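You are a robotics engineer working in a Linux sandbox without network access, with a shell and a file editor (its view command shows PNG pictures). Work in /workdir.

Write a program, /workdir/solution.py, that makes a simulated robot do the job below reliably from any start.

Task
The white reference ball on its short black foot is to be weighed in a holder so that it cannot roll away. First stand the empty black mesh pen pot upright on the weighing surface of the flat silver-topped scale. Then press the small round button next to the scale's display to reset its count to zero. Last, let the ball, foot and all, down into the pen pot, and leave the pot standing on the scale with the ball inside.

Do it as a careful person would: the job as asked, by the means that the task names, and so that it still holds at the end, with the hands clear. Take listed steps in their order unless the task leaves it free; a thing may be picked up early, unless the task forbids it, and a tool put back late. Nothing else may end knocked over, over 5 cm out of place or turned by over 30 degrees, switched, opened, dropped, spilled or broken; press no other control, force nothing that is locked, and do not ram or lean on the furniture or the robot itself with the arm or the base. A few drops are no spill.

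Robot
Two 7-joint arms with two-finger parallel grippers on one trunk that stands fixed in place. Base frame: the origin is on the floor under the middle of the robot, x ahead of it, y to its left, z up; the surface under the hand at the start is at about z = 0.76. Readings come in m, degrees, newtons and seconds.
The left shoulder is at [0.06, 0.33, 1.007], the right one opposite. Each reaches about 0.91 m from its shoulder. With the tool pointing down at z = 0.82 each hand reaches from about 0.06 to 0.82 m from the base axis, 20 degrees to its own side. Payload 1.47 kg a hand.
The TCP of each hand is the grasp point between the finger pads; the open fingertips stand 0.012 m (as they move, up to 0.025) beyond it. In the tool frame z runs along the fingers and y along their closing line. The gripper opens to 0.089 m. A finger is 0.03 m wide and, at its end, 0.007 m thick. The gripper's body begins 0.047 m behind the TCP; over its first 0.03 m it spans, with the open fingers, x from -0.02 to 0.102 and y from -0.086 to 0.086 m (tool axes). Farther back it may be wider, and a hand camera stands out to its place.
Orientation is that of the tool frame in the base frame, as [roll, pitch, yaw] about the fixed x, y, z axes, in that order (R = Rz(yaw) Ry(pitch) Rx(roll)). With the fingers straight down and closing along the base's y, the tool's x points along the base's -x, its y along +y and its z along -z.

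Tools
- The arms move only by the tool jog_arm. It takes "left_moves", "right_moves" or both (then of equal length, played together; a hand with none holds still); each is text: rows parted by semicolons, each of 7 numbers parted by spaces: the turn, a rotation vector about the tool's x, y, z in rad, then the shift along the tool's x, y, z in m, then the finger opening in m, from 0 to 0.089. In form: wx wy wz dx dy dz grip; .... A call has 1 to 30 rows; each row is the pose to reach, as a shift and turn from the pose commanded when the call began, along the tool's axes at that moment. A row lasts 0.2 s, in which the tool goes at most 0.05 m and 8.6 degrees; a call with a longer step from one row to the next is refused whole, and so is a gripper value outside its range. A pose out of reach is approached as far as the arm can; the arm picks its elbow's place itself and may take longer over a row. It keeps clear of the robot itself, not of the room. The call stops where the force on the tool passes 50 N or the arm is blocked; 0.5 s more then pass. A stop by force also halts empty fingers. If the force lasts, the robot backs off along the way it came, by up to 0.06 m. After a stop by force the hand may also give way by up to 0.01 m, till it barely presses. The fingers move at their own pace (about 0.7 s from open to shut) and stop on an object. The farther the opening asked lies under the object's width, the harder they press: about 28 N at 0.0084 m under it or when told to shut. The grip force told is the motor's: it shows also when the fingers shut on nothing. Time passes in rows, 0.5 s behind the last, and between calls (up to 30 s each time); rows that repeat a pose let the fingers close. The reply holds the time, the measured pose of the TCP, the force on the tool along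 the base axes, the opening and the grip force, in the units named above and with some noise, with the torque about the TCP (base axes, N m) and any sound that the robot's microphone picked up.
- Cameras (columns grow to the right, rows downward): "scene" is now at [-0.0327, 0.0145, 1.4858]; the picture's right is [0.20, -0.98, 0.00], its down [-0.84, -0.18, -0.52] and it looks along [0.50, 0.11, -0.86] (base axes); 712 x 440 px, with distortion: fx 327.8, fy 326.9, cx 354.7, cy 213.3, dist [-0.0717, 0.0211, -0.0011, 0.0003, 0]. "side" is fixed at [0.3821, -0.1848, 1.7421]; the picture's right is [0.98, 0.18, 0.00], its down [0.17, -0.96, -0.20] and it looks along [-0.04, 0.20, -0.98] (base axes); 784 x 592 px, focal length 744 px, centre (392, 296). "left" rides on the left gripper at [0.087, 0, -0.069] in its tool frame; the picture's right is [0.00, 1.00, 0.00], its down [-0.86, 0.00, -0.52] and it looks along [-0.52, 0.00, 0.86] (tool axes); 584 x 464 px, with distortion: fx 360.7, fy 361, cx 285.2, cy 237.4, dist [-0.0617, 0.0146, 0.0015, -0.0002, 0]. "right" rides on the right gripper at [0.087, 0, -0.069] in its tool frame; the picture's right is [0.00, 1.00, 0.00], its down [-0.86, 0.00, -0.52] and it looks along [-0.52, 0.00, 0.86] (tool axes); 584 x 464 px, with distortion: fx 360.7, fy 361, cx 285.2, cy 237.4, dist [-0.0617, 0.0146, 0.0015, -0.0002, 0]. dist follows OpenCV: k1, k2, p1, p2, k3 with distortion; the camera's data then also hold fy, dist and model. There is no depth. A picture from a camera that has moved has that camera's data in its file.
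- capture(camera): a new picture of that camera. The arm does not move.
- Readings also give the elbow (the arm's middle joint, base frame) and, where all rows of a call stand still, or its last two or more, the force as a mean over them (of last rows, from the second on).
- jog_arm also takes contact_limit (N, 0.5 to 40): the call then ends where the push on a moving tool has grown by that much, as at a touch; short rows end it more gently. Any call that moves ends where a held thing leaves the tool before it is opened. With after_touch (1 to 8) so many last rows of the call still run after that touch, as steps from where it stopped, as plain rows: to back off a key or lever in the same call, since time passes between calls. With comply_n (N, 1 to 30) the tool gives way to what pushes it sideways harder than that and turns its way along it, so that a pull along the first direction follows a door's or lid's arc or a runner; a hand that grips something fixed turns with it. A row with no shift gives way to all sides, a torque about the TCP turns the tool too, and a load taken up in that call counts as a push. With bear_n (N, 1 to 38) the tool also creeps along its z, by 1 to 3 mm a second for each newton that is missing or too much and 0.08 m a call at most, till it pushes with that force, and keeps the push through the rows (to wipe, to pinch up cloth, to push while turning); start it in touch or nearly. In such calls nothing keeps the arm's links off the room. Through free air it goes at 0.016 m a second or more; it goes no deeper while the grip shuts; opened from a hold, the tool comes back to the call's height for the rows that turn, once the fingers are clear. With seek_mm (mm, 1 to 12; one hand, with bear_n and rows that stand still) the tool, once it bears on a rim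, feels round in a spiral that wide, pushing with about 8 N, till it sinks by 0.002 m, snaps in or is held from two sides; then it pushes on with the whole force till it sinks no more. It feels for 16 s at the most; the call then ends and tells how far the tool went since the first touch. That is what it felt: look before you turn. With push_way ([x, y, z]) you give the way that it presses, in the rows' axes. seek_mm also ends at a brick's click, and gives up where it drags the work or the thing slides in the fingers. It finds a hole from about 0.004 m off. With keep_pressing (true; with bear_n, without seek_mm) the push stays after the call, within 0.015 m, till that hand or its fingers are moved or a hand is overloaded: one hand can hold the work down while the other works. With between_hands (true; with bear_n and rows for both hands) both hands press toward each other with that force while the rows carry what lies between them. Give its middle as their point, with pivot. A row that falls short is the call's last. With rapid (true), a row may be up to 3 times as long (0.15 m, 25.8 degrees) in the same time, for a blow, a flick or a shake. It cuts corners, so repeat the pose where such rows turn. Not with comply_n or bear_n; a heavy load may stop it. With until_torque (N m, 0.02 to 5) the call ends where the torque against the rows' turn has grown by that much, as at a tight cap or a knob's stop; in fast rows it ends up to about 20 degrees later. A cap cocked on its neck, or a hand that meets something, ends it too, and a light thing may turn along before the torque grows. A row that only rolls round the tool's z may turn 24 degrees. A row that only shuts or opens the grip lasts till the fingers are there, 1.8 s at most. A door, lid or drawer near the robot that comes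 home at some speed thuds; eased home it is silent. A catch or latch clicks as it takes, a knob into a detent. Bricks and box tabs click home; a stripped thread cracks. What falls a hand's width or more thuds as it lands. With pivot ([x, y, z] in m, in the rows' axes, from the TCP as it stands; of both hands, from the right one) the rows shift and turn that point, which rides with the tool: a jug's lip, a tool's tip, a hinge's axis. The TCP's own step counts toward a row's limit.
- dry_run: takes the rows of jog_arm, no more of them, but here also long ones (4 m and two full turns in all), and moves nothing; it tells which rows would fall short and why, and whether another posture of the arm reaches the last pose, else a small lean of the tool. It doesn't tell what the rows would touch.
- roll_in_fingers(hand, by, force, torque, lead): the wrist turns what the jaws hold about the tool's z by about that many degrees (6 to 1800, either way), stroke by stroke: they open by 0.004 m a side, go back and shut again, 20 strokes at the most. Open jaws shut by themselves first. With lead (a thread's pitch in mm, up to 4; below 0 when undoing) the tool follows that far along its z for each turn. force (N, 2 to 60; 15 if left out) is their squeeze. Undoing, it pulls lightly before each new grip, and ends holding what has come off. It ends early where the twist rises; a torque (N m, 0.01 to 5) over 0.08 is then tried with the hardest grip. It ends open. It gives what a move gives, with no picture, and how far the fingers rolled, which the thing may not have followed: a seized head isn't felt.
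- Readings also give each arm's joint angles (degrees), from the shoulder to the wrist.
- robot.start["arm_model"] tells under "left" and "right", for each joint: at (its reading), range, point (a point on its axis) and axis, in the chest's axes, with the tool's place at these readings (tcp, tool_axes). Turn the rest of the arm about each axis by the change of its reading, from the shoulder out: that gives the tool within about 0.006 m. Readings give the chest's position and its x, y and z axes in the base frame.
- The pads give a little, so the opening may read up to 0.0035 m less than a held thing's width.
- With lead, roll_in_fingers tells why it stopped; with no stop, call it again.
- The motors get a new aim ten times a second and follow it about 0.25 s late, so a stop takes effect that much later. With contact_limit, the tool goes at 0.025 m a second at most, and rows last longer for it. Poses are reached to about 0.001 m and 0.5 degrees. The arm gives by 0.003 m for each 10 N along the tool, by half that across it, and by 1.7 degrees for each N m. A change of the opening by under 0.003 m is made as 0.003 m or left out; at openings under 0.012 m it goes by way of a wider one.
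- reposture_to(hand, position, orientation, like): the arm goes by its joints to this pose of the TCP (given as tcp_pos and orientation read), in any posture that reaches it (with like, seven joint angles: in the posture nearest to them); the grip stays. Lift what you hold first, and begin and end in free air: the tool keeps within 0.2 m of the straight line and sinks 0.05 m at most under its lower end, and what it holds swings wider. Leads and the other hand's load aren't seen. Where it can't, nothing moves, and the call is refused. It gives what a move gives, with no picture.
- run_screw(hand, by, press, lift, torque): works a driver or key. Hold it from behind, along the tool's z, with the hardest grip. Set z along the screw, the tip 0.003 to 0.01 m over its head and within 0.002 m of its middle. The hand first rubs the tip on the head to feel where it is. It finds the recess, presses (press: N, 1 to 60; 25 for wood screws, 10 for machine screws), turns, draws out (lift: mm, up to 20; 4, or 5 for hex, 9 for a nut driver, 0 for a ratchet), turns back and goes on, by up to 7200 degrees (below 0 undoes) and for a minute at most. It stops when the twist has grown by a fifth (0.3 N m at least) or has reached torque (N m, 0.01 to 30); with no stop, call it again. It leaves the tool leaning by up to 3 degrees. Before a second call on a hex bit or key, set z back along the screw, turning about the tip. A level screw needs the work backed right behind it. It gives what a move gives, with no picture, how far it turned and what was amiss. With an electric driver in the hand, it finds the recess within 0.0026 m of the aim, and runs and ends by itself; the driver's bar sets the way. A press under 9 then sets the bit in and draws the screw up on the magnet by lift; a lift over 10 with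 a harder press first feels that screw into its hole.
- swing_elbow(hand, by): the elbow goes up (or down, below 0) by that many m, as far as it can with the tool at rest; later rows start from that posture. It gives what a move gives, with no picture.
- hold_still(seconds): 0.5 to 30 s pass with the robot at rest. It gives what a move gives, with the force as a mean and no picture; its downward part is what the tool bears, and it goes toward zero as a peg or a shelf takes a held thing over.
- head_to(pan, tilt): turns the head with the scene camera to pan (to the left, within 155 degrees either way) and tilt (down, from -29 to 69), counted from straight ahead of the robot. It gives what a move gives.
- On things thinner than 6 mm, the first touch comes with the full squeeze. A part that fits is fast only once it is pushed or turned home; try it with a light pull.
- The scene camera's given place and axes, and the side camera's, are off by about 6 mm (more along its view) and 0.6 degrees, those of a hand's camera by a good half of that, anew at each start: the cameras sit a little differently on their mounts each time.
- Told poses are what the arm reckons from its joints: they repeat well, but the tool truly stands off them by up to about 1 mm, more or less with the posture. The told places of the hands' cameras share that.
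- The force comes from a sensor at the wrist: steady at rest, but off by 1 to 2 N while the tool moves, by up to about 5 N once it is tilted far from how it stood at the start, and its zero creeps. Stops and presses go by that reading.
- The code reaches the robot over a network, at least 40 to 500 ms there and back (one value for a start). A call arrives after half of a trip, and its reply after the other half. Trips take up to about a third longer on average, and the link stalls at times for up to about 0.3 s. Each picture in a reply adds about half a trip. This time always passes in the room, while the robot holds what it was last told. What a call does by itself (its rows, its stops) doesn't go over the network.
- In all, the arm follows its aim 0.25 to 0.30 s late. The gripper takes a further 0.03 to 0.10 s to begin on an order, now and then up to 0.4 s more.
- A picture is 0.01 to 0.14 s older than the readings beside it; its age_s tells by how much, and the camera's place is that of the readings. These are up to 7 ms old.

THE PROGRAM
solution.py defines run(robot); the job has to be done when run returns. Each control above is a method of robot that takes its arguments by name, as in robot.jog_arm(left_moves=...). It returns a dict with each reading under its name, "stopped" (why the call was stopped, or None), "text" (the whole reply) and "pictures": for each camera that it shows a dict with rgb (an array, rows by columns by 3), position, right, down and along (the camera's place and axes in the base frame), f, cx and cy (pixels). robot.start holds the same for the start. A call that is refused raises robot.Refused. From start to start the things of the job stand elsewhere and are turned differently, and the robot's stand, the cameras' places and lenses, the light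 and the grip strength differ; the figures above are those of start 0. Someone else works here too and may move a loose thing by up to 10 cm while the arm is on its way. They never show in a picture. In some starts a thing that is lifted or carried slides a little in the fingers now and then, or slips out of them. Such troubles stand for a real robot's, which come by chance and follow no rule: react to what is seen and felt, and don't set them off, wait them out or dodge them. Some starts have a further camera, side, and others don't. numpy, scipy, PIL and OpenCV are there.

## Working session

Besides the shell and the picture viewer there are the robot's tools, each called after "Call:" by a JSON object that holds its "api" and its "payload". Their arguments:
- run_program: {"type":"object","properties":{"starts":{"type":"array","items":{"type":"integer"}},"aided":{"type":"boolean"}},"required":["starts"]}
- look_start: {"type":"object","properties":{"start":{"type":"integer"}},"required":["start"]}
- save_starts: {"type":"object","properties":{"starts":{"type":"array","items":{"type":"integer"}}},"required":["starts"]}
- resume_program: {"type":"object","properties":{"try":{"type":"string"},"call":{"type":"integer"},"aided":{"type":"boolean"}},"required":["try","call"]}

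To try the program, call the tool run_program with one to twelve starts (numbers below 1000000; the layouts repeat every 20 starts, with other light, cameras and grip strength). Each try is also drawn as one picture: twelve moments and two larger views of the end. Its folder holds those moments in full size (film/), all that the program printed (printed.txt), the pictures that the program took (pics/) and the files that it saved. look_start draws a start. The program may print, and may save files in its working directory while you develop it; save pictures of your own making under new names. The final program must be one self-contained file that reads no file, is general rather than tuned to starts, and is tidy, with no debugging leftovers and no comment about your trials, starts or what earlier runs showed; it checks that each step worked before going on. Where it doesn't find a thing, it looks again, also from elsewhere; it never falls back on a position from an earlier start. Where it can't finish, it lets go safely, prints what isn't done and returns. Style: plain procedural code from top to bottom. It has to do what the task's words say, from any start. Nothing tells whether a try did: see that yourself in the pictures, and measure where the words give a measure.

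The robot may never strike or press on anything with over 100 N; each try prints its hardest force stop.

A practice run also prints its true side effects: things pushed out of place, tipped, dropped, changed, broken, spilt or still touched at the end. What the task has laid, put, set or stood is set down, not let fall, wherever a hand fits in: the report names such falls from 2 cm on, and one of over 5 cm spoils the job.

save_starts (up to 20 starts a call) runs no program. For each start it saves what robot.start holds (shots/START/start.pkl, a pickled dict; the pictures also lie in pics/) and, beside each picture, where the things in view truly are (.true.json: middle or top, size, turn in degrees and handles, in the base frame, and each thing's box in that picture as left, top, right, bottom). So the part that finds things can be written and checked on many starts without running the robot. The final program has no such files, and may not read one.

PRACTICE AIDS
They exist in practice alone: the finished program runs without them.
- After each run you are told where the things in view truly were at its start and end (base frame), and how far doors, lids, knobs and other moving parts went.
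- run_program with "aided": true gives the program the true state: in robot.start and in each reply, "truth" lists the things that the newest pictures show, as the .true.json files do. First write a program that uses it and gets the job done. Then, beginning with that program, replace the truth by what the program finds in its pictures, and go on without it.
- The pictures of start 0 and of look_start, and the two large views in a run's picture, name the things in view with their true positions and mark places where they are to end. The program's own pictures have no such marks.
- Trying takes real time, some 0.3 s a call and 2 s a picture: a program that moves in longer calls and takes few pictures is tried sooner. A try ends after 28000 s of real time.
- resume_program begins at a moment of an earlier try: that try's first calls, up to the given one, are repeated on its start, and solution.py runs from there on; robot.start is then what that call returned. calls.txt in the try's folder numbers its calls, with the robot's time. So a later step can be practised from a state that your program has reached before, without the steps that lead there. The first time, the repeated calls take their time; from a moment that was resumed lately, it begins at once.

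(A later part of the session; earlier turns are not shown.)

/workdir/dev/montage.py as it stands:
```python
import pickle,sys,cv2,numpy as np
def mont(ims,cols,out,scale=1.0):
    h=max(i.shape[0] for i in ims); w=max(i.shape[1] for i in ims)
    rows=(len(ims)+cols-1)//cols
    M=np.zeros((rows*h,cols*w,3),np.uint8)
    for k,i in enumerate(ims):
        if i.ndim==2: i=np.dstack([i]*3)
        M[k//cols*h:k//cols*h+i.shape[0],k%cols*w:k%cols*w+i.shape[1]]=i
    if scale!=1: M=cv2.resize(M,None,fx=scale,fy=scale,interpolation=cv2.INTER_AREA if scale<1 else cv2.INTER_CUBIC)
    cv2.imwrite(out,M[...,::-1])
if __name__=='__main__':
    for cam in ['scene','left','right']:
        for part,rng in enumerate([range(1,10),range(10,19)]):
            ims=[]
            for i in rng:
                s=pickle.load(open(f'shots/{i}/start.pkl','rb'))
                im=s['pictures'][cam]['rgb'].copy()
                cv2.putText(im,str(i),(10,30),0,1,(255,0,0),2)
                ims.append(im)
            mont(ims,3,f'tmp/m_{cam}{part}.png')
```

Call:
{"api": "run_program", "payload": {"starts": [0,1,2,3,4,5], "aided": true}}

```text
start 0: the program ran to its end; ended at 61 s after 54 calls; force stops 0; side effects: none; picture: runs/004_start0/film.png
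truly, at the start (base frame, m): pen pot middle [0.507, -0.192, 0.809], turned -132.0 degrees; bench scale pan top [0.538, 0.0, 0.778], turned -90.0 degrees; bench scale tare button middle [0.434, -0.055, 0.779], slid to -0.0 (shut 0.0, open 0.002); reference sphere middle [0.382, 0.131, 0.789], turned -138.0 degrees; bench scale middle [0.52, 0.0, 0.769], turned -90.0 degrees; broken bronze impeller middle [0.695, -0.23, 0.774], turned -90.0 degrees; nylon gear middle [0.7, -0.33, 0.773], turned -90.0 degrees
truly, at the end (base frame, m): pen pot middle [0.537, 0.001, 0.827], turned -133.0 degrees; bench scale pan top [0.538, 0.0, 0.778], turned -90.0 degrees; bench scale tare button middle [0.434, -0.055, 0.779], slid to -0.0 (shut 0.0, open 0.002); reference sphere middle [0.536, 0.0, 0.811], turned -143.0 degrees; bench scale middle [0.52, 0.0, 0.769], turned -90.0 degrees; cast bracket middle [0.7, -0.125, 0.785], turned -70.0 degrees; target plate middle [0.76, 0.05, 0.764], turned -90.0 degrees; broken bronze impeller middle [0.695, -0.23, 0.774], turned -90.0 degrees; scan button middle [0.765, 0.233, 0.789], slid to -0.0 (shut 0.0, open 0.003); polished mould insert middle [0.82, -0.15, 0.775], turned -98.0 degrees; nylon gear middle [0.7, -0.33, 0.773], turned -90.0 degrees
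truly, parts that move: bench scale tare button slides from 0 (shut) to 2 (open) mm: -0 at the start, -0 to 1.5 on the way, -0 at the end; scan button slides from 0 (shut) to 3 (open) mm: -0 at the start, -0 to -0 on the way, -0 at the end
 w 0.0884 0.0  []
move potup 23.0 [0.5385, -0.0005, 0.9602] F [-0.1, -0.4, 0.5] w 0.0884 0.1  []
   TRUTH potset pen pot [0.538, 0.0, 0.843] -> [0.537, 0.001, 0.827] tilt 0
move btn95 24.8 [0.4345, -0.0544, 0.9492] F [-0.3, 0.0, 0.4] w 0.0884 0.0  []
move btn87 26.3 [0.433, -0.0543, 0.871] F [-0.8, 0.5, 0.3] w 0.0884 0.1  []
move btn815 28.0 [0.4345, -0.056, 0.8143] F [-0.5, 0.2, 0.1] w 0.0 20.4  []
move press 30.4 [0.4344, -0.0548, 0.8033] F [-0.5, -0.4, 2.3] w 0.0 22.1 stopped in row 9 (right hand): the force on the tool changed by as much as was asked; the commanded pose now l 
move btnup 31.7 [0.433, -0.0559, 0.869] F [-0.5, 0.0, 0.0] w 0.0 19.5  []
move park 34.2 [0.3602, -0.2501, 1.0498] F [-0.4, 0.1, 0.0] w 0.0887 0.1  []
move ball92 36.2 [0.3322, 0.131, 0.9199] F [-0.6, 0.2, 0.1] w 0.0887 0.0  []
move ball85 37.9 [0.3826, 0.1306, 0.851] F [0.8, 0.6, -0.2] w 0.0887 0.0  []
move balldown 39.6 [0.3812, 0.1318, 0.8219] F [0.0, 0.4, 0.1] w 0.05 0.0  []
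move ballgrip 41.5 [0.3811, 0.1315, 0.822] F [0.0, -0.1, 0.3] w 0.0296 24.1  []
move balllift 43.0 [0.3822, 0.1308, 0.8502] F [-0.3, 0.0, -1.3] w 0.0296 24.0  []
   TRUTH ballheld reference sphere [0.382, 0.131, 0.789] -> [0.383, 0.131, 0.818] tilt 0
move ballcarry 45.1 [0.4331, 0.0875, 0.8494] F [-0.2, 0.4, -1.6] w 0.0296 24.2  []
   TRUTH ballnear reference sphere [0.383, 0.131, 0.818] -> [0.434, 0.088, 0.817] tilt 0
move ballraise 47.4 [0.4346, 0.0881, 0.9551] F [-0.2, 0.0, -1.1] w 0.0296 23.9  []
   TRUTH ballraised reference sphere [0.434, 0.088, 0.817] -> [0.435, 0.088, 0.923] tilt 0
move ballover 49.9 [0.5361, 0.0015, 0.9546] F [0.0, 0.0, -1.5] w 0.0296 23.7  []
   TRUTH ballover reference sphere [0.435, 0.088, 0.923] -> [0.537, 0.001, 0.923] tilt 0
move ballin 51.8 [0.5373, 0.0005, 0.876] F [-0.2, 0.2, -0.9] w 0.0296 24.2  []
move balltouch 54.5 [0.5372, 0.0007, 0.8532] F [0.1, 0.0, -0.3] w 0.0296 23.8 stopped in row 10 (left hand): the force on the tool changed by as much as was asked; the commanded pose now l 
   TRUTH balltouch reference sphere [0.537, 0.001, 0.923] -> [0.538, 0.001, 0.821] tilt 0
move ballback 55.8 [0.5369, 0.0011, 0.8557] F [-0.2, 0.3, -1.2] w 0.0296 24.1  []
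move ballopen 56.9 [0.537, 0.001, 0.8558] F [-0.7, 0.4, -0.3] w 0.0325 0.1  []
   TRUTH ballopen reference sphere [0.538, 0.001, 0.821] -> [0.536, 0.0, 0.811] tilt 0
move ballout 59.0 [0.5365, 0.0006, 0.9501] F [-0.1, 0.4, -0.2] w 0.0325 0.0  []
move end 60.7 [0.5074, 0.0013, 0.9997] F [-0.3, 0.3, -0.5] w 0.0887 0.0  []

start 1: the program ran to its end; ended at 62 s after 58 calls; force stops 0; side effects: none; picture: runs/004_start1/film.png
truly, at the start (base frame, m): pen pot middle [0.493, -0.311, 0.809], turned 174.0 degrees; bench scale pan top [0.488, -0.05, 0.778], turned -90.0 degrees; bench scale tare button middle [0.384, -0.105, 0.779], slid to -0.0 (shut 0.0, open 0.002); reference sphere middle [0.462, 0.14, 0.789], turned -124.0 degrees; bench scale middle [0.47, -0.05, 0.769], turned -90.0 degrees; broken bronze impeller middle [0.645, -0.28, 0.774], turned -90.0 degrees; cast bracket middle [0.65, -0.175, 0.785], turned -70.0 degrees
truly, at the end (base frame, m): pen pot middle [0.488, -0.05, 0.827], turned 174.0 degrees; bench scale pan top [0.488, -0.05, 0.778], turned -90.0 degrees; bench scale tare button middle [0.384, -0.105, 0.779], slid to -0.0 (shut 0.0, open 0.002); reference sphere middle [0.49, -0.048, 0.811], turned -134.0 degrees; bench scale middle [0.47, -0.05, 0.769], turned -90.0 degrees; cast bracket middle [0.65, -0.175, 0.785], turned -70.0 degrees; target plate middle [0.71, 0.0, 0.764], turned -90.0 degrees; broken bronze impeller middle [0.645, -0.28, 0.774], turned -90.0 degrees; scan button middle [0.715, 0.183, 0.789], slid to -0.0 (shut 0.0, open 0.003); polished mould insert middle [0.77, -0.2, 0.775], turned -98.0 degrees; nylon gear middle [0.65, -0.38, 0.773], turned -90.0 degrees
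truly, parts that move: bench scale tare button slides from 0 (shut) to 2 (open) mm: -0 at the start, -0 to 1.5 on the way, -0 at the end; scan button slides from 0 (shut) to 3 (open) mm: -0 at the start, -0 to -0 on the way, -0 at the end
0.1] w 0.0888 0.0  []
move potup 25.7 [0.4884, -0.05, 0.9593] F [0.1, 0.1, -0.2] w 0.0888 0.1  []
   TRUTH potset pen pot [0.486, -0.049, 0.844] -> [0.488, -0.05, 0.827] tilt 0
move btn95 27.3 [0.3838, -0.1051, 0.9509] F [-0.8, 0.3, 0.0] w 0.0888 0.2  []
move btn87 28.9 [0.3844, -0.1055, 0.8704] F [-0.1, 0.2, 0.2] w 0.0888 0.1  []
move btn815 30.3 [0.3842, -0.1053, 0.8146] F [-0.4, 0.0, -0.2] w 0.0 23.1  []
move press 32.6 [0.3836, -0.1042, 0.8032] F [-0.7, -0.4, 2.3] w 0.0 22.3 stopped in row 8 (right hand): the force on the tool changed by as much as was asked; the commanded pose now l 
move btnup 33.7 [0.3837, -0.1048, 0.8693] F [-0.5, -0.1, 0.0] w 0.0 22.7  []
move park 35.9 [0.3603, -0.2487, 1.0507] F [-0.2, 0.5, -0.1] w 0.0888 0.1  []
move ball92 37.8 [0.4117, 0.1404, 0.9195] F [-0.1, 0.2, 0.4] w 0.0888 0.0  []
move ball85 39.4 [0.4626, 0.1398, 0.8501] F [0.1, 0.0, 0.3] w 0.0888 0.2  []
move balldown 41.0 [0.4618, 0.1403, 0.8221] F [0.1, 0.1, 0.3] w 0.0501 0.0  []
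move ballgrip 42.7 [0.462, 0.1403, 0.8226] F [0.1, 0.0, 0.4] w 0.0293 23.5  []
move balllift 44.2 [0.4622, 0.1399, 0.8505] F [-0.1, 0.3, -1.3] w 0.0293 23.3  []
   TRUTH ballheld reference sphere [0.462, 0.14, 0.789] -> [0.462, 0.14, 0.817] tilt 0
move ballcarry 46.8 [0.4699, 0.0845, 0.8502] F [0.0, -0.3, -1.1] w 0.0293 23.1  []
   TRUTH ballnear reference sphere [0.462, 0.14, 0.817] -> [0.47, 0.085, 0.817] tilt 0
move ballraise 49.0 [0.4697, 0.0835, 0.9546] F [0.1, -0.2, -1.3] w 0.0293 23.6  []
   TRUTH ballraised reference sphere [0.47, 0.085, 0.817] -> [0.47, 0.083, 0.921] tilt 0
move ballover 51.4 [0.488, -0.0501, 0.9548] F [0.0, 0.1, -1.3] w 0.0293 23.2  []
   TRUTH ballover reference sphere [0.47, 0.083, 0.921] -> [0.488, -0.05, 0.922] tilt 0
move ballin 53.2 [0.4876, -0.0497, 0.8757] F [0.1, 0.1, -1.2] w 0.0293 23.4  []
move balltouch 55.8 [0.488, -0.05, 0.8538] F [0.0, 0.4, 0.3] w 0.0293 23.2 stopped in row 9 (left hand): the force on the tool changed by as much as was asked; the commanded pose now li 
   TRUTH balltouch reference sphere [0.488, -0.05, 0.922] -> [0.488, -0.05, 0.821] tilt 0
move ballback 57.0 [0.4878, -0.05, 0.8565] F [0.1, 0.2, -1.2] w 0.0293 23.1  []
move ballopen 58.3 [0.4879, -0.0501, 0.8566] F [0.0, 0.2, 0.3] w 0.0331 0.1  []
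   TRUTH ballopen reference sphere [0.488, -0.05, 0.821] -> [0.49, -0.049, 0.811] tilt 0
move ballout 60.3 [0.488, -0.0499, 0.9499] F [0.3, 0.2, -0.5] w 0.0331 0.1  []
move end 61.8 [0.458, -0.0499, 1.0] F [0.0, 0.3, 0.2] w 0.0888 0.0  []

start 2: the program ran to its end; ended at 79 s after 58 calls; force stops 0; side effects: none; picture: runs/004_start2/film.png
truly, at the start (base frame, m): pen pot middle [0.404, -0.27, 0.809], turned -164.0 degrees; bench scale pan top [0.538, -0.05, 0.778], turned -90.0 degrees; bench scale tare button middle [0.434, -0.105, 0.779], slid to -0.0 (shut 0.0, open 0.002); reference sphere middle [0.608, 0.363, 0.789], turned 156.0 degrees; bench scale middle [0.52, -0.05, 0.769], turned -90.0 degrees
truly, at the end (base frame, m): pen pot middle [0.537, -0.051, 0.827], turned -164.0 degrees; bench scale pan top [0.538, -0.05, 0.778], turned -90.0 degrees; bench scale tare button middle [0.434, -0.105, 0.779], slid to -0.0 (shut 0.0, open 0.002); reference sphere middle [0.537, -0.051, 0.811], turned 159.0 degrees; bench scale middle [0.52, -0.05, 0.769], turned -90.0 degrees; cast bracket middle [0.7, -0.175, 0.785], turned -70.0 degrees; target plate middle [0.76, 0.0, 0.764], turned -90.0 degrees; broken bronze impeller middle [0.695, -0.28, 0.774], turned -90.0 degrees; scan button middle [0.765, 0.183, 0.789], slid to -0.0 (shut 0.0, open 0.003); polished mould insert middle [0.82, -0.2, 0.775], turned -98.0 degrees; nylon gear middle [0.7, -0.38, 0.773], turned -90.0 degrees
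truly, parts that move: bench scale tare button slides from 0 (shut) to 2 (open) mm: -0 at the start, -0 to 1.6 on the way, -0 at the end; scan button slides from 0 (shut) to 3 (open) mm: -0 at the start, -0 to -0 on the way, -0 at the end
 []
move btn87 30.0 [0.434, -0.1045, 0.8705] F [0.6, 0.0, 0.3] w 0.0889 0.0  []
move btn815 31.9 [0.4343, -0.1052, 0.8142] F [0.7, -0.3, 0.1] w 0.0 22.3  []
move press 34.5 [0.4345, -0.1045, 0.8033] F [0.0, -0.1, 2.3] w 0.0 21.8 stopped in row 9 (right hand): the force on the tool changed by as much as was asked; the commanded pose now l 
move btnup 36.0 [0.4331, -0.1052, 0.8696] F [0.0, -0.1, 0.5] w 0.0 22.6  []
move park 38.7 [0.3607, -0.2495, 1.0498] F [0.2, 0.1, 0.1] w 0.0889 0.0  []
move ball92 42.4 [0.5578, 0.3624, 0.9205] F [0.0, 0.0, -0.1] w 0.0889 0.0  []
move ball85 45.2 [0.6088, 0.3641, 0.8496] F [0.2, 0.0, 0.1] w 0.0889 0.1  []
   TRUTH ball85 reference sphere [0.608, 0.363, 0.789] -> [0.527, 0.355, 0.789] tilt 0
move ball92 47.4 [0.4766, 0.3551, 0.92] F [-0.1, 0.0, 0.0] w 0.0889 0.0  []
move ball85 49.6 [0.5271, 0.3546, 0.8499] F [-0.2, 0.0, 0.2] w 0.0889 0.1  []
move balldown 51.6 [0.5265, 0.355, 0.8227] F [-0.2, 0.1, 0.1] w 0.0499 0.0  []
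move ballgrip 53.9 [0.5265, 0.3553, 0.8229] F [-0.2, 0.2, 0.1] w 0.0296 24.9  []
move balllift 55.7 [0.5271, 0.3552, 0.85] F [-0.3, 0.1, -1.3] w 0.0296 24.2  []
   TRUTH ballheld reference sphere [0.527, 0.355, 0.789] -> [0.527, 0.355, 0.817] tilt 0
move ballcarry 59.5 [0.5331, 0.0843, 0.8501] F [0.0, 0.0, -1.3] w 0.0296 23.7  []
   TRUTH ballnear reference sphere [0.527, 0.355, 0.817] -> [0.533, 0.084, 0.817] tilt 0
move ballraise 62.3 [0.534, 0.0858, 0.9552] F [-0.2, -0.2, -1.2] w 0.0296 24.0  []
   TRUTH ballraised reference sphere [0.533, 0.084, 0.817] -> [0.534, 0.086, 0.922] tilt 0
move ballover 65.1 [0.5374, -0.0501, 0.9547] F [0.0, 0.2, -1.4] w 0.0296 24.5  []
   TRUTH ballover reference sphere [0.534, 0.086, 0.922] -> [0.537, -0.05, 0.921] tilt 0
move ballin 68.1 [0.5365, -0.0511, 0.8748] F [0.1, 0.0, -1.3] w 0.0296 24.2  []
move balltouch 70.8 [0.5371, -0.0502, 0.8536] F [0.4, 0.2, 0.3] w 0.0296 24.4 stopped in row 9 (left hand): the force on the tool changed by as much as was asked; the commanded pose now li 
   TRUTH balltouch reference sphere [0.537, -0.05, 0.921] -> [0.537, -0.051, 0.82] tilt 0
move ballback 72.4 [0.5367, -0.0504, 0.8561] F [0.0, 0.1, -1.0] w 0.0296 24.3  []
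move ballopen 73.9 [0.5369, -0.0504, 0.8561] F [0.0, 0.0, 0.2] w 0.0328 0.0  []
   TRUTH ballopen reference sphere [0.537, -0.051, 0.82] -> [0.537, -0.051, 0.811] tilt 0
move ballout 76.3 [0.5366, -0.05, 0.9503] F [-0.2, 0.2, -0.3] w 0.0328 0.1  []
move end 78.3 [0.5078, -0.0495, 1.0003] F [0.1, 0.1, 0.1] w 0.0884 0.0  []

start 3: the program ran to its end; ended at 57 s after 58 calls; force stops 0; side effects: scale was pushed out of place; picture: runs/004_start3/film.png
truly, at the start (base frame, m): pen pot middle [0.404, -0.389, 0.809], turned 132.0 degrees; bench scale pan top [0.538, -0.05, 0.778], turned -90.0 degrees; bench scale tare button middle [0.434, -0.105, 0.779], slid to -0.0 (shut 0.0, open 0.002); reference sphere middle [0.553, 0.321, 0.789], turned 37.0 degrees; bench scale middle [0.52, -0.05, 0.769], turned -90.0 degrees
truly, at the end (base frame, m): pen pot middle [0.53, -0.054, 0.809], turned 135.0 degrees; bench scale pan top [0.55, 0.07, 0.778], turned -89.0 degrees; bench scale tare button middle [0.447, 0.013, 0.779], slid to -0.0 (shut 0.0, open 0.002); reference sphere middle [0.529, -0.06, 0.793], turned 40.0 degrees; bench scale middle [0.532, 0.07, 0.769], turned -89.0 degrees; cast bracket middle [0.7, -0.175, 0.785], turned -70.0 degrees; target plate middle [0.76, 0.0, 0.764], turned -90.0 degrees; broken bronze impeller middle [0.695, -0.28, 0.774], turned -90.0 degrees; scan button middle [0.765, 0.183, 0.789], slid to -0.0 (shut 0.0, open 0.003); polished mould insert middle [0.82, -0.2, 0.775], turned -98.0 degrees; nylon gear middle [0.7, -0.38, 0.773], turned -90.0 degrees
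truly, parts that move: bench scale tare button slides from 0 (shut) to 2 (open) mm: -0 at the start, -0 to 1.5 on the way, -0 at the end; scan button slides from 0 (shut) to 3 (open) mm: -0 at the start, -0 to -0 on the way, -0 at the end
ked; the commanded pose now l 
move potopen 20.5 [0.5373, -0.05, 0.8706] F [0.0, -0.2, -0.1] w 0.0887 0.0  []
move potup 21.7 [0.5371, -0.0501, 0.9602] F [0.2, -0.2, -0.4] w 0.0887 0.1  []
   TRUTH potset pen pot [0.531, -0.054, 0.81] -> [0.53, -0.054, 0.809] tilt 0
move btn95 23.0 [0.4476, 0.012, 0.9495] F [0.2, -0.2, -0.6] w 0.0887 0.1  []
move btn87 24.2 [0.4464, 0.0136, 0.8703] F [0.1, -0.3, -0.1] w 0.0887 0.0  []
move btn815 25.5 [0.4476, 0.0136, 0.8154] F [0.0, -0.4, -0.2] w 0.0 22.3  []
move press 27.9 [0.4461, 0.0134, 0.803] F [-0.1, 0.2, 2.1] w 0.0 21.6 stopped in row 10 (right hand): the force on the tool changed by as much as was asked; the commanded pose now  
move btnup 28.9 [0.4473, 0.0122, 0.8689] F [0.1, -0.4, -0.4] w 0.0 21.9  []
move park 31.4 [0.3593, -0.2502, 1.0502] F [-0.4, -0.4, -0.2] w 0.0887 0.1  []
move ball92 33.7 [0.503, 0.3212, 0.9205] F [0.1, -0.2, 0.1] w 0.0887 0.1  []
move ball85 35.4 [0.5536, 0.3213, 0.8496] F [0.0, -0.1, 0.1] w 0.0887 0.1  []
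move balldown 36.7 [0.5525, 0.3209, 0.8226] F [0.2, -0.3, 0.1] w 0.0499 0.0  []
move ballgrip 38.0 [0.5525, 0.3208, 0.8227] F [0.2, -0.3, 0.2] w 0.0291 23.9  []
move balllift 39.4 [0.5532, 0.3206, 0.85] F [0.1, -0.3, -1.5] w 0.0291 23.8  []
   TRUTH ballheld reference sphere [0.553, 0.321, 0.789] -> [0.554, 0.32, 0.817] tilt 2
move ballcarry 42.3 [0.5384, 0.081, 0.8502] F [0.1, -0.2, -0.9] w 0.0291 23.3  []
   TRUTH ballnear reference sphere [0.554, 0.32, 0.817] -> [0.539, 0.081, 0.818] tilt 2
move ballraise 44.2 [0.5386, 0.0806, 0.9544] F [0.2, -0.3, -1.1] w 0.0291 23.2  []
   TRUTH ballraised reference sphere [0.539, 0.081, 0.818] -> [0.539, 0.08, 0.922] tilt 2
move ballover 46.3 [0.5297, -0.0541, 0.9554] F [0.0, -0.2, -1.0] w 0.0291 23.2  []
   TRUTH ballover reference sphere [0.539, 0.08, 0.922] -> [0.53, -0.055, 0.923] tilt 2
move ballin 48.0 [0.5301, -0.0536, 0.8747] F [0.4, -0.2, -0.9] w 0.0291 23.3  []
move balltouch 51.0 [0.5303, -0.0544, 0.8397] F [0.0, -0.1, -1.1] w 0.0291 23.5  []
   TRUTH balltouch reference sphere [0.53, -0.055, 0.923] -> [0.531, -0.055, 0.808] tilt 2
move ballback 51.9 [0.5303, -0.0538, 0.8429] F [-0.3, 0.2, -1.4] w 0.0291 23.4  []
move ballopen 53.2 [0.5303, -0.0541, 0.8434] F [0.2, -0.2, 0.1] w 0.0332 0.0  []
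   TRUTH ballopen reference sphere [0.531, -0.055, 0.808] -> [0.529, -0.06, 0.793] tilt 0
move ballout 55.1 [0.5297, -0.0538, 0.9502] F [0.3, -0.2, 0.0] w 0.0332 0.1  []
move end 56.4 [0.5005, -0.0536, 0.9995] F [0.1, -0.1, 0.2] w 0.0887 0.1  []

start 4: the program ran to its end; ended at 79 s after 54 calls; force stops 0; side effects: scale was pushed out of place; picture: runs/004_start4/film.png
truly, at the start (base frame, m): pen pot middle [0.417, -0.345, 0.809], turned 142.0 degrees; bench scale pan top [0.538, 0.0, 0.778], turned -90.0 degrees; bench scale tare button middle [0.434, -0.055, 0.779], slid to -0.0 (shut 0.0, open 0.002); reference sphere middle [0.403, 0.232, 0.789], turned -166.0 degrees; bench scale middle [0.52, 0.0, 0.769], turned -90.0 degrees
truly, at the end (base frame, m): pen pot middle [0.536, -0.001, 0.809], turned 135.0 degrees; bench scale pan top [0.546, 0.124, 0.778], turned -85.0 degrees; bench scale tare button middle [0.447, 0.061, 0.779], slid to -0.0 (shut 0.0, open 0.002); reference sphere middle [0.534, -0.004, 0.793], turned -163.0 degrees; bench scale middle [0.528, 0.123, 0.769], turned -85.0 degrees; cast bracket middle [0.7, -0.125, 0.785], turned -70.0 degrees; target plate middle [0.76, 0.05, 0.764], turned -90.0 degrees; broken bronze impeller middle [0.695, -0.23, 0.774], turned -90.0 degrees; scan button middle [0.765, 0.233, 0.789], slid to -0.0 (shut 0.0, open 0.003); polished mould insert middle [0.82, -0.15, 0.775], turned -98.0 degrees; nylon gear middle [0.7, -0.33, 0.773], turned -90.0 degrees
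truly, parts that move: bench scale tare button slides from 0 (shut) to 2 (open) mm: -0 at the start, -0 to 1.4 on the way, -0 at the end; scan button slides from 0 (shut) to 3 (open) mm: -0 at the start, -0 to -0 on the way, -0 at the end
ded pose now l 
move potopen 26.3 [0.5373, 0.0003, 0.871] F [-0.2, -0.2, 0.0] w 0.0889 0.1  []
move potup 27.9 [0.5391, 0.0007, 0.961] F [0.0, -0.2, -0.2] w 0.0889 0.1  []
   TRUTH potset pen pot [0.536, -0.002, 0.809] -> [0.536, -0.001, 0.809] tilt 0
move btn95 31.0 [0.4478, 0.0606, 0.9494] F [0.1, 0.0, -0.1] w 0.0889 0.1  []
move btn87 33.0 [0.4469, 0.0613, 0.8701] F [-0.5, -0.2, -0.1] w 0.0889 0.1  []
move btn815 35.6 [0.447, 0.0605, 0.8154] F [0.0, -0.2, -0.1] w 0.0 22.6  []
move press 38.4 [0.4479, 0.0609, 0.8033] F [0.0, -0.4, 1.7] w 0.0 22.2 stopped in row 10 (right hand): the force on the tool changed by as much as was asked; the commanded pose now  
move btnup 40.0 [0.4467, 0.0607, 0.8694] F [-0.3, 0.0, -0.2] w 0.0 22.5  []
move park 43.6 [0.3588, -0.2498, 1.0501] F [-0.2, -0.4, 0.2] w 0.0889 0.1  []
move ball92 45.7 [0.3534, 0.2321, 0.9201] F [0.1, -0.4, 0.2] w 0.0889 0.0  []
move ball85 47.9 [0.4035, 0.2319, 0.8501] F [0.4, -0.1, -0.4] w 0.0889 0.1  []
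move balldown 50.2 [0.4023, 0.2319, 0.8223] F [-0.5, -0.4, 0.0] w 0.0499 0.0  []
move ballgrip 52.6 [0.4022, 0.2319, 0.8223] F [-0.4, -0.1, 0.3] w 0.0293 23.4  []
move balllift 54.3 [0.4029, 0.2319, 0.8501] F [-0.3, -0.3, -1.4] w 0.0293 23.2  []
   TRUTH ballheld reference sphere [0.403, 0.232, 0.789] -> [0.404, 0.232, 0.817] tilt 0
move ballcarry 57.4 [0.4689, 0.1158, 0.8499] F [-0.3, -0.5, -1.4] w 0.0293 24.1  []
   TRUTH ballnear reference sphere [0.404, 0.232, 0.817] -> [0.47, 0.116, 0.815] tilt 1
move ballraise 60.2 [0.4697, 0.1168, 0.9551] F [0.0, -0.3, -1.4] w 0.0293 23.5  []
   TRUTH ballraised reference sphere [0.47, 0.116, 0.815] -> [0.471, 0.117, 0.921] tilt 1
move ballover 63.2 [0.5358, -0.0013, 0.9554] F [0.0, -0.2, -0.8] w 0.0293 23.0  []
   TRUTH ballover reference sphere [0.471, 0.117, 0.921] -> [0.537, -0.001, 0.921] tilt 1
move ballin 65.8 [0.5362, -0.0011, 0.8747] F [-0.5, -0.4, -1.3] w 0.0293 23.3  []
move balltouch 69.3 [0.5363, -0.0009, 0.8404] F [0.0, -0.4, -1.0] w 0.0293 23.5  []
   TRUTH balltouch reference sphere [0.537, -0.001, 0.921] -> [0.537, -0.001, 0.806] tilt 1
move ballback 71.0 [0.536, -0.0006, 0.8429] F [0.1, -0.6, -1.2] w 0.0293 24.1  []
move ballopen 72.7 [0.5362, -0.0006, 0.8431] F [-0.1, -0.5, 0.2] w 0.0332 0.1  []
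   TRUTH ballopen reference sphere [0.537, -0.001, 0.806] -> [0.534, -0.004, 0.793] tilt 0
move ballout 75.5 [0.535, -0.001, 0.9499] F [-0.4, -0.3, -0.1] w 0.0332 0.0  []
move end 77.9 [0.5067, -0.001, 0.9997] F [-0.5, -0.5, 0.0] w 0.0889 0.0  []

start 5: the program ran to its end; ended at 58 s after 54 calls; force stops 0; side effects: scale was pushed out of place; picture: runs/004_start5/film.png
truly, at the start (base frame, m): pen pot middle [0.461, -0.227, 0.809], turned -150.0 degrees; bench scale pan top [0.488, 0.05, 0.778], turned -90.0 degrees; bench scale tare button middle [0.384, -0.005, 0.779], slid to -0.0 (shut 0.0, open 0.002); reference sphere middle [0.336, 0.274, 0.789], turned 15.0 degrees; bench scale middle [0.47, 0.05, 0.769], turned -90.0 degrees; broken bronze impeller middle [0.645, -0.18, 0.774], turned -90.0 degrees; cast bracket middle [0.65, -0.075, 0.785], turned -70.0 degrees
truly, at the end (base frame, m): pen pot middle [0.488, 0.049, 0.809], turned -151.0 degrees; bench scale pan top [0.477, 0.175, 0.778], turned -76.0 degrees; bench scale tare button middle [0.39, 0.096, 0.779], slid to -0.0 (shut 0.0, open 0.002); reference sphere middle [0.491, 0.047, 0.793], turned 5.0 degrees; bench scale middle [0.46, 0.17, 0.769], turned -76.0 degrees; cast bracket middle [0.65, -0.075, 0.785], turned -70.0 degrees; target plate middle [0.71, 0.1, 0.764], turned -90.0 degrees; broken bronze impeller middle [0.645, -0.18, 0.774], turned -90.0 degrees; nylon gear middle [0.65, -0.28, 0.773], turned -90.0 degrees; scan button middle [0.715, 0.283, 0.789], slid to -0.0 (shut 0.0, open 0.003); polished mould insert middle [0.77, -0.1, 0.775], turned -98.0 degrees
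truly, parts that move: bench scale tare button slides from 0 (shut) to 2 (open) mm: -0 at the start, -0 to 1.4 on the way, -0 at the end; scan button slides from 0 (shut) to 3 (open) mm: -0 at the start, -0 to -0 on the way, -0 at the end
4, 0.7] w 0.08 27.4 stopped in row 3 (right hand): the force on the tool changed by as much as was asked; the commanded pose now l 
move potopen 19.3 [0.488, 0.05, 0.8705] F [0.1, 0.1, -0.3] w 0.0888 0.1  []
move potup 20.6 [0.4882, 0.0502, 0.9597] F [-0.1, 0.4, -0.1] w 0.0888 0.1  []
move btn95 22.1 [0.3902, 0.0949, 0.9506] F [0.0, 0.0, -0.1] w 0.0888 0.0  []
move btn87 23.7 [0.3893, 0.0968, 0.8694] F [0.0, 0.3, -0.1] w 0.0888 0.0  []
move btn815 25.0 [0.3896, 0.0964, 0.815] F [0.0, 0.3, 0.1] w 0.0 22.2  []
move press 27.6 [0.3902, 0.0968, 0.8037] F [-0.5, -0.1, 1.8] w 0.0 21.8 stopped in row 10 (right hand): the force on the tool changed by as much as was asked; the commanded pose now  
move btnup 28.8 [0.39, 0.0957, 0.8696] F [-0.1, 0.5, 0.2] w 0.0 22.7  []
move park 31.9 [0.3589, -0.2509, 1.0488] F [0.0, 0.2, -0.3] w 0.0888 0.1  []
move ball92 33.8 [0.2864, 0.2738, 0.9201] F [-0.1, -0.3, 0.2] w 0.0888 0.0  []
move ball85 35.3 [0.3356, 0.2748, 0.8499] F [0.4, 0.1, 0.2] w 0.0888 0.1  []
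move balldown 36.9 [0.3365, 0.2743, 0.8225] F [0.0, 0.0, 0.4] w 0.0501 0.0  []
move ballgrip 38.6 [0.3365, 0.2741, 0.8228] F [0.0, -0.2, 0.2] w 0.0293 23.3  []
move balllift 40.0 [0.3357, 0.2734, 0.8499] F [0.3, 0.1, -1.0] w 0.0293 23.1  []
   TRUTH ballheld reference sphere [0.336, 0.274, 0.789] -> [0.335, 0.274, 0.817] tilt 0
move ballcarry 42.4 [0.4127, 0.1608, 0.8504] F [0.0, -0.1, -1.1] w 0.0293 22.8  []
   TRUTH ballnear reference sphere [0.335, 0.274, 0.817] -> [0.412, 0.161, 0.817] tilt 0
move ballraise 44.5 [0.4117, 0.1609, 0.955] F [0.1, -0.1, -1.2] w 0.0293 23.7  []
   TRUTH ballraised reference sphere [0.412, 0.161, 0.817] -> [0.412, 0.161, 0.921] tilt 0
move ballover 46.8 [0.4886, 0.0488, 0.9544] F [0.2, -0.1, -1.4] w 0.0293 23.5  []
   TRUTH ballover reference sphere [0.412, 0.161, 0.921] -> [0.489, 0.05, 0.921] tilt 0
move ballin 48.7 [0.4879, 0.0494, 0.8751] F [0.0, -0.2, -1.0] w 0.0293 23.6  []
move balltouch 51.8 [0.488, 0.049, 0.8398] F [0.2, -0.2, -1.2] w 0.0293 23.0  []
   TRUTH balltouch reference sphere [0.489, 0.05, 0.921] -> [0.488, 0.05, 0.807] tilt 0
move ballback 52.9 [0.4879, 0.0489, 0.843] F [0.1, -0.1, -0.9] w 0.0293 23.1  []
move ballopen 54.2 [0.488, 0.0489, 0.8429] F [0.4, 0.0, 0.0] w 0.0331 0.1  []
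   TRUTH ballopen reference sphere [0.488, 0.05, 0.807] -> [0.491, 0.047, 0.793] tilt 0
move ballout 56.3 [0.4881, 0.0487, 0.9509] F [0.1, -0.1, -0.4] w 0.0331 0.0  []
move end 57.8 [0.4578, 0.0491, 0.9999] F [-0.1, 0.0, 0.1] w 0.0888 0.2  []
```

```bash
cd /workdir; for i in 1 3 4 5; do echo == $i; grep -E "pot(96|885|down|grip|lift|carry|set) |TRUTH" runs/004_start$i/printed.txt | grep -v sphere | cut -c1-120; done; sed -n 12,22p runs/004_start3/calls.txt | cut -c1-200
```

```text
== 1
move pot96 7.6 [0.4925, -0.3111, 0.9595] F [-0.2, 0.5, -0.1] w 0.0888 0.1  []
move pot885 9.0 [0.4939, -0.3106, 0.8854] F [-0.4, 0.4, 0.2] w 0.0888 0.2  []
   TRUTH pot885 pen pot [0.493, -0.311, 0.809] -> [0.453, -0.244, 0.809] tilt 0
move pot96 10.6 [0.4524, -0.245, 0.9602] F [0.0, 0.0, -0.2] w 0.0888 0.1  []
   TRUTH pot96 pen pot [0.453, -0.244, 0.809] -> [0.447, -0.234, 0.809] tilt 0
move pot885 11.9 [0.447, -0.2338, 0.885] F [0.1, -0.4, 0.2] w 0.0888 0.1  []
move potdown 14.9 [0.4473, -0.2334, 0.835] F [-0.2, 0.1, 0.1] w 0.0888 0.1  []
move potgrip 16.2 [0.4472, -0.2334, 0.8351] F [-0.4, 0.1, 0.2] w 0.0796 28.6  []
move potlift 17.8 [0.4475, -0.2349, 0.8699] F [-0.3, -0.2, -1.0] w 0.0796 27.8  []
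   TRUTH potheld pen pot [0.447, -0.234, 0.809] -> [0.447, -0.235, 0.844] tilt 0
move potcarry 20.6 [0.4864, -0.0491, 0.8697] F [-0.3, 0.1, -1.1] w 0.0796 27.5  []
   TRUTH potover pen pot [0.447, -0.235, 0.844] -> [0.486, -0.049, 0.844] tilt 0
move potset 23.1 [0.4878, -0.0503, 0.853] F [0.0, 0.0, 0.2] w 0.0796 27.2 stopped in row 8 (right hand): the force on th
   TRUTH potset pen pot [0.486, -0.049, 0.844] -> [0.488, -0.05, 0.827] tilt 0
== 3
move pot96 6.1 [0.404, -0.3891, 0.9594] F [0.1, 0.2, 0.3] w 0.0887 0.0  []
move pot885 7.2 [0.4045, -0.3885, 0.8858] F [0.2, -0.2, 0.0] w 0.0887 0.0  []
   TRUTH pot885 pen pot [0.404, -0.389, 0.809] -> [0.43, -0.333, 0.809] tilt 0
move pot96 8.5 [0.4303, -0.3326, 0.9602] F [0.3, -0.1, 0.0] w 0.0887 0.1  []
   TRUTH pot96 pen pot [0.43, -0.333, 0.809] -> [0.433, -0.325, 0.809] tilt 0
move pot885 9.6 [0.4322, -0.3264, 0.8851] F [0.0, -0.4, 0.3] w 0.0887 0.1  []
move potdown 12.3 [0.434, -0.3253, 0.835] F [0.1, -0.2, 0.0] w 0.0887 0.0  []
move potgrip 13.7 [0.4339, -0.3249, 0.8351] F [0.1, 0.0, 0.2] w 0.0784 27.8  []
move potlift 15.0 [0.4333, -0.3246, 0.8697] F [0.2, -0.2, -1.2] w 0.0784 27.0  []
   TRUTH potheld pen pot [0.433, -0.325, 0.809] -> [0.433, -0.325, 0.844] tilt 0
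move potcarry 18.1 [0.5385, -0.0517, 0.8708] F [-0.4, -4.2, 3.3] w 0.0775 25.1  []
   TRUTH potover pen pot [0.433, -0.325, 0.844] -> [0.531, -0.054, 0.81] tilt 2
   TRUTH potover bench scale [0.52, -0.05, 0.769] -> [0.532, 0.069, 0.769] tilt 0
move potset 19.3 [0.5392, -0.0508, 0.8707] F [0.9, -1.5, 0.3] w 0.0775 25.5 stopped in row 3 (right hand): the force on 
   TRUTH potset pen pot [0.531, -0.054, 0.81] -> [0.53, -0.054, 0.809] tilt 0
== 4
move pot96 8.7 [0.4175, -0.345, 0.96] F [-0.2, 0.0, 0.0] w 0.0889 0.0  []
move pot885 10.8 [0.4174, -0.3449, 0.8851] F [0.0, 0.1, -0.2] w 0.0889 0.0  []
move potdown 14.6 [0.418, -0.345, 0.8347] F [0.2, -0.1, 0.0] w 0.0889 0.0  []
move potgrip 16.1 [0.4179, -0.345, 0.835] F [0.0, -0.2, 0.5] w 0.0792 28.3  []
move potlift 18.0 [0.4169, -0.3454, 0.8709] F [0.0, 0.0, 0.9] w 0.0777 25.4  []
move potcarry 22.7 [0.5383, -0.0013, 0.8713] F [-0.5, -4.9, 7.1] w 0.0777 24.8  []
   TRUTH potover pen pot [0.415, -0.345, 0.809] -> [0.536, -0.002, 0.809] tilt 1
   TRUTH potover bench scale [0.52, 0.0, 0.769] -> [0.528, 0.121, 0.769] tilt 0
move potset 24.7 [0.5384, -0.0003, 0.8712] F [0.4, -1.1, 2.6] w 0.0777 24.8 stopped in row 2 (right hand): the force on 
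   TRUTH potset pen pot [0.536, -0.002, 0.809] -> [0.536, -0.001, 0.809] tilt 0
== 5
move pot96 6.1 [0.461, -0.2288, 0.9603] F [-0.1, 0.1, 0.0] w 0.0888 0.1  []
move pot885 7.4 [0.4606, -0.2264, 0.8849] F [-0.1, 0.2, -0.3] w 0.0888 0.0  []
move potdown 10.4 [0.4609, -0.2269, 0.8347] F [0.0, 0.3, -0.1] w 0.0888 0.2  []
move potgrip 11.7 [0.4621, -0.227, 0.8351] F [0.3, 0.5, 0.7] w 0.08 27.6  []
move potlift 13.1 [0.461, -0.2269, 0.8705] F [-0.2, 0.6, 0.2] w 0.08 28.0  []
   TRUTH potheld pen pot [0.461, -0.227, 0.809] -> [0.46, -0.227, 0.809] tilt 1
move potcarry 16.6 [0.4879, 0.0501, 0.8704] F [0.2, -2.7, 2.7] w 0.08 27.8  []
   TRUTH potover pen pot [0.46, -0.227, 0.809] -> [0.487, 0.049, 0.809] tilt 0
   TRUTH potover bench scale [0.47, 0.05, 0.769] -> [0.46, 0.17, 0.769] tilt 0
move potset 18.0 [0.488, 0.0501, 0.8705] F [0.9, -1.4, 0.7] w 0.08 27.4 stopped in row 3 (right hand): the force on the 
12 8.5 s capture
13 9.6 s jog_arm
14 9.6 s capture
15 12.3 s jog_arm
16 13.7 s jog_arm
17 15.0 s jog_arm
18 15.1 s capture
19 18.1 s jog_arm
20 18.2 s capture
21 19.3 s jog_arm
22 20.5 s jog_arm
```

```bash
cd /workdir; cat > dev/vis.py <<'E'
import numpy as np, cv2, pickle, glob, json, sys
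from scipy.spatial.transform import Rotation as Rot
sys.path.insert(0,'/workdir/dev')
from montage import mont
def load(f):
    p,r,T,seen=pickle.load(open(f,'rb'))
    p['rgb']=cv2.imdecode(p['rgb'],1)
    return p,r,T,seen
def loadstart(i):
    s=pickle.load(open(f'/workdir/shots/{i}/start.pkl','rb')); T={}
    for f in glob.glob(f'/workdir/shots/{i}/pics/*.true.json'):
        for t in json.load(open(f))['things']: T[t['name']]=t
    return s,T
def proj(p,P):
    d=np.asarray(P)-p['position']; z=d@p['along']; x=d@p['right']/z; y=d@p['down']/z
    k1,k2,p1,p2,k3=p.get('dist',np.zeros(5)); r=x*x+y*y; s=1+k1*r+k2*r*r+k3*r**3
    return np.stack([p['f']*(x*s+2*p1*x*y+p2*(r+2*x*x))+p['cx'],p.get('fy',p['f'])*(y*s+p1*(r+2*y*y)+2*p2*x*y)+p['cy']],-1)
def rect(p,c,half,res):
    a=np.arange(-half[0],half[0]+1e-9,res); b=np.arange(-half[1],half[1]+1e-9,res)
    P=np.stack(np.broadcast_arrays(c[0]-a[:,None],c[1]-b[None,:],c[2]),-1)
    uv=proj(p,P).astype(np.float32)
    return cv2.remap(p['rgb'],uv[...,0],uv[...,1],cv2.INTER_CUBIC)
E
python3 - <<'E'
import sys; sys.path.insert(0,'dev')
from vis import *
ims=[]
for i in (0,1,2):
    p,r,T,_=load(glob.glob(f'runs/004_start{i}/*btn95_right.pkl')[0])
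    c=np.array(T['bench scale']['centre']); c[2]=0.778
    im=rect(p,c,(0.125,0.1),0.0004)
    for x in np.arange(-0.12,0.121,0.01): cv2.line(im,(0,int(round((0.125-x)/0.0004))),(8,int(round((0.125-x)/0.0004))),(255,0,0),1)
    for y in np.arange(-0.1,0.101,0.01): cv2.line(im,(int(round((0.1-y)/0.0004)),615),(int(round((0.1-y)/0.0004)),625),(255,0,0),1)
    ims.append(im)
mont(ims,3,'tmp/a.png')
ims=[]
for n in ('pot885_right','potheld_right','balldown_left'):
    p,r,T,_=load(glob.glob(f'runs/004_start0/*{n}.pkl')[0])
    ims.append(p['rgb'])
mont(ims,3,'tmp/b.png',1.15)
E
```

```text
(no output)
```

View /workdir/tmp/a.png

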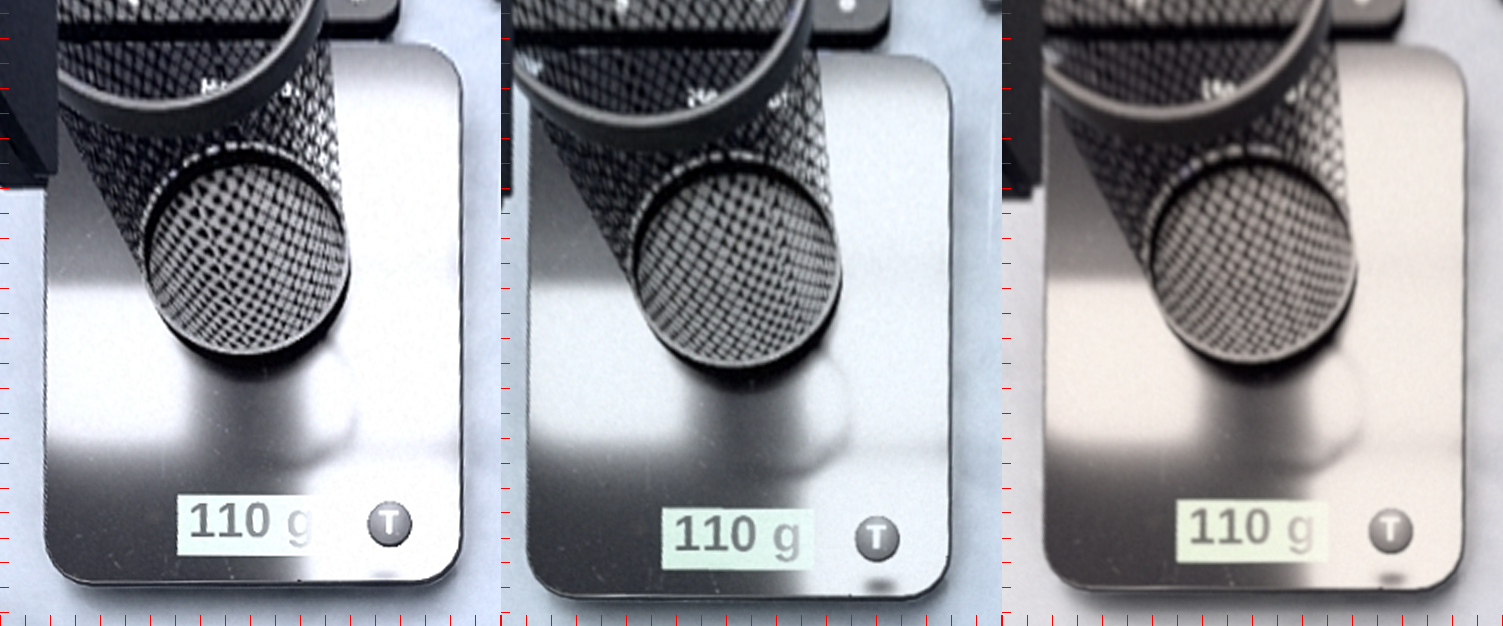

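```bash
cd /workdir; python3 - <<'E'
import sys; sys.path.insert(0,'dev')
from vis import *
accs={}
for i in range(20):
    s,T=loadstart(i)
    for h in ('left','right'):
        p=s['pictures'][h]; R=Rot.from_euler('xyz',s[h+'_orientation'],degrees=True); t=np.array(s[h+'_tcp_pos'])
        w=s[h+'_grip_width']
        if i<6: print(i,h,np.round(R.inv().apply(p['position']-t),4),np.round(R.inv().apply(p['along']),3),p['f'],p['cx'],p['cy'],p['rgb'].shape,p['dist'][:2])
        res=0.0001
        for sg in(-1,1):
            xs=np.arange(-0.03,0.03,res); zs=np.arange(0.025,-0.035,-res)
            P=np.stack(np.broadcast_arrays(xs[None,:],sg*w/2,zs[:,None]),-1)
            uv=proj(p,R.apply(P.reshape(-1,3)).reshape(P.shape)+t).astype(np.float32)
            g=cv2.remap(p['rgb'][...,1],uv[...,0],uv[...,1],cv2.INTER_LINEAR)
            accs.setdefault('in',[]).append(g)
            ys=np.arange(-0.02,0.04,res)
            P=np.stack(np.broadcast_arrays(0.015,sg*(w/2+ys[None,:]),zs[:,None]),-1)
            uv=proj(p,R.apply(P.reshape(-1,3)).reshape(P.shape)+t).astype(np.float32)
            g=cv2.remap(p['rgb'][...,1],uv[...,0],uv[...,1],cv2.INTER_LINEAR)
            accs.setdefault('front',[]).append(g)
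ims=[]
for k in accs:
    m=np.median(accs[k],0); m=(255*(m/255)**0.6).astype(np.uint8); m=np.dstack([m]*3)
    for j in range(0,600,50): cv2.line(m,(j,0),(j,599),(255,0,0) if j%100==0 else (0,160,255),1); cv2.line(m,(0,j),(599,j),(255,0,0) if j%100==50 else (0,160,255),1)
    ims.append(m)
s,T=loadstart(7); im=s['pictures']['right']['rgb'][280:,:190]; im=(255*(im/255)**0.5).astype(np.uint8)
ims.append(cv2.resize(im,None,fx=3.15,fy=3.15,interpolation=cv2.INTER_CUBIC))
mont(ims,3,'tmp/a.png')
E
```

```text
0 left [ 0.0871  0.0004 -0.0695] [-0.517  0.     0.856] 360.7 285.2 237.4 (464, 584, 3) [-0.0617  0.0146]
0 right [ 0.0869  0.0002 -0.0689] [-0.517  0.001  0.856] 360.7 285.2 237.4 (464, 584, 3) [-0.0617  0.0146]
1 left [ 0.087   0.0007 -0.0699] [-0.516  0.001  0.857] 360.7 285.2 237.4 (464, 584, 3) [-0.0617  0.0146]
1 right [ 0.0872  0.0003 -0.0686] [-0.516  0.     0.856] 360.7 285.2 237.4 (464, 584, 3) [-0.0617  0.0146]
2 left [ 0.0873 -0.0006 -0.07  ] [-0.517 -0.     0.856] 360.7 285.2 237.4 (464, 584, 3) [-0.0617  0.0146]
2 right [ 0.0866 -0.0005 -0.0688] [-0.517 -0.001  0.856] 360.7 285.2 237.4 (464, 584, 3) [-0.0617  0.0146]
3 left [ 0.0866  0.0006 -0.0696] [-0.518  0.     0.855] 360.7 285.2 237.4 (464, 584, 3) [-0.0617  0.0146]
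3 right [ 0.0868  0.0007 -0.069 ] [-0.517  0.     0.856] 360.7 285.2 237.4 (464, 584, 3) [-0.0617  0.0146]
4 left [ 0.0868  0.0009 -0.0698] [-0.516  0.001  0.856] 360.7 285.2 237.4 (464, 584, 3) [-0.0617  0.0146]
4 right [ 0.0872  0.0002 -0.0689] [-0.516  0.001  0.857] 360.7 285.2 237.4 (464, 584, 3) [-0.0617  0.0146]
5 left [ 0.0849  0.0004 -0.0659] [-0.516  0.     0.857] 360.7 285.2 237.4 (464, 584, 3) [-0.0617  0.0146]
5 right [ 0.0874 -0.0001 -0.0687] [-0.516  0.     0.857] 360.7 285.2 237.4 (464, 584, 3) [-0.0617  0.0146]
```

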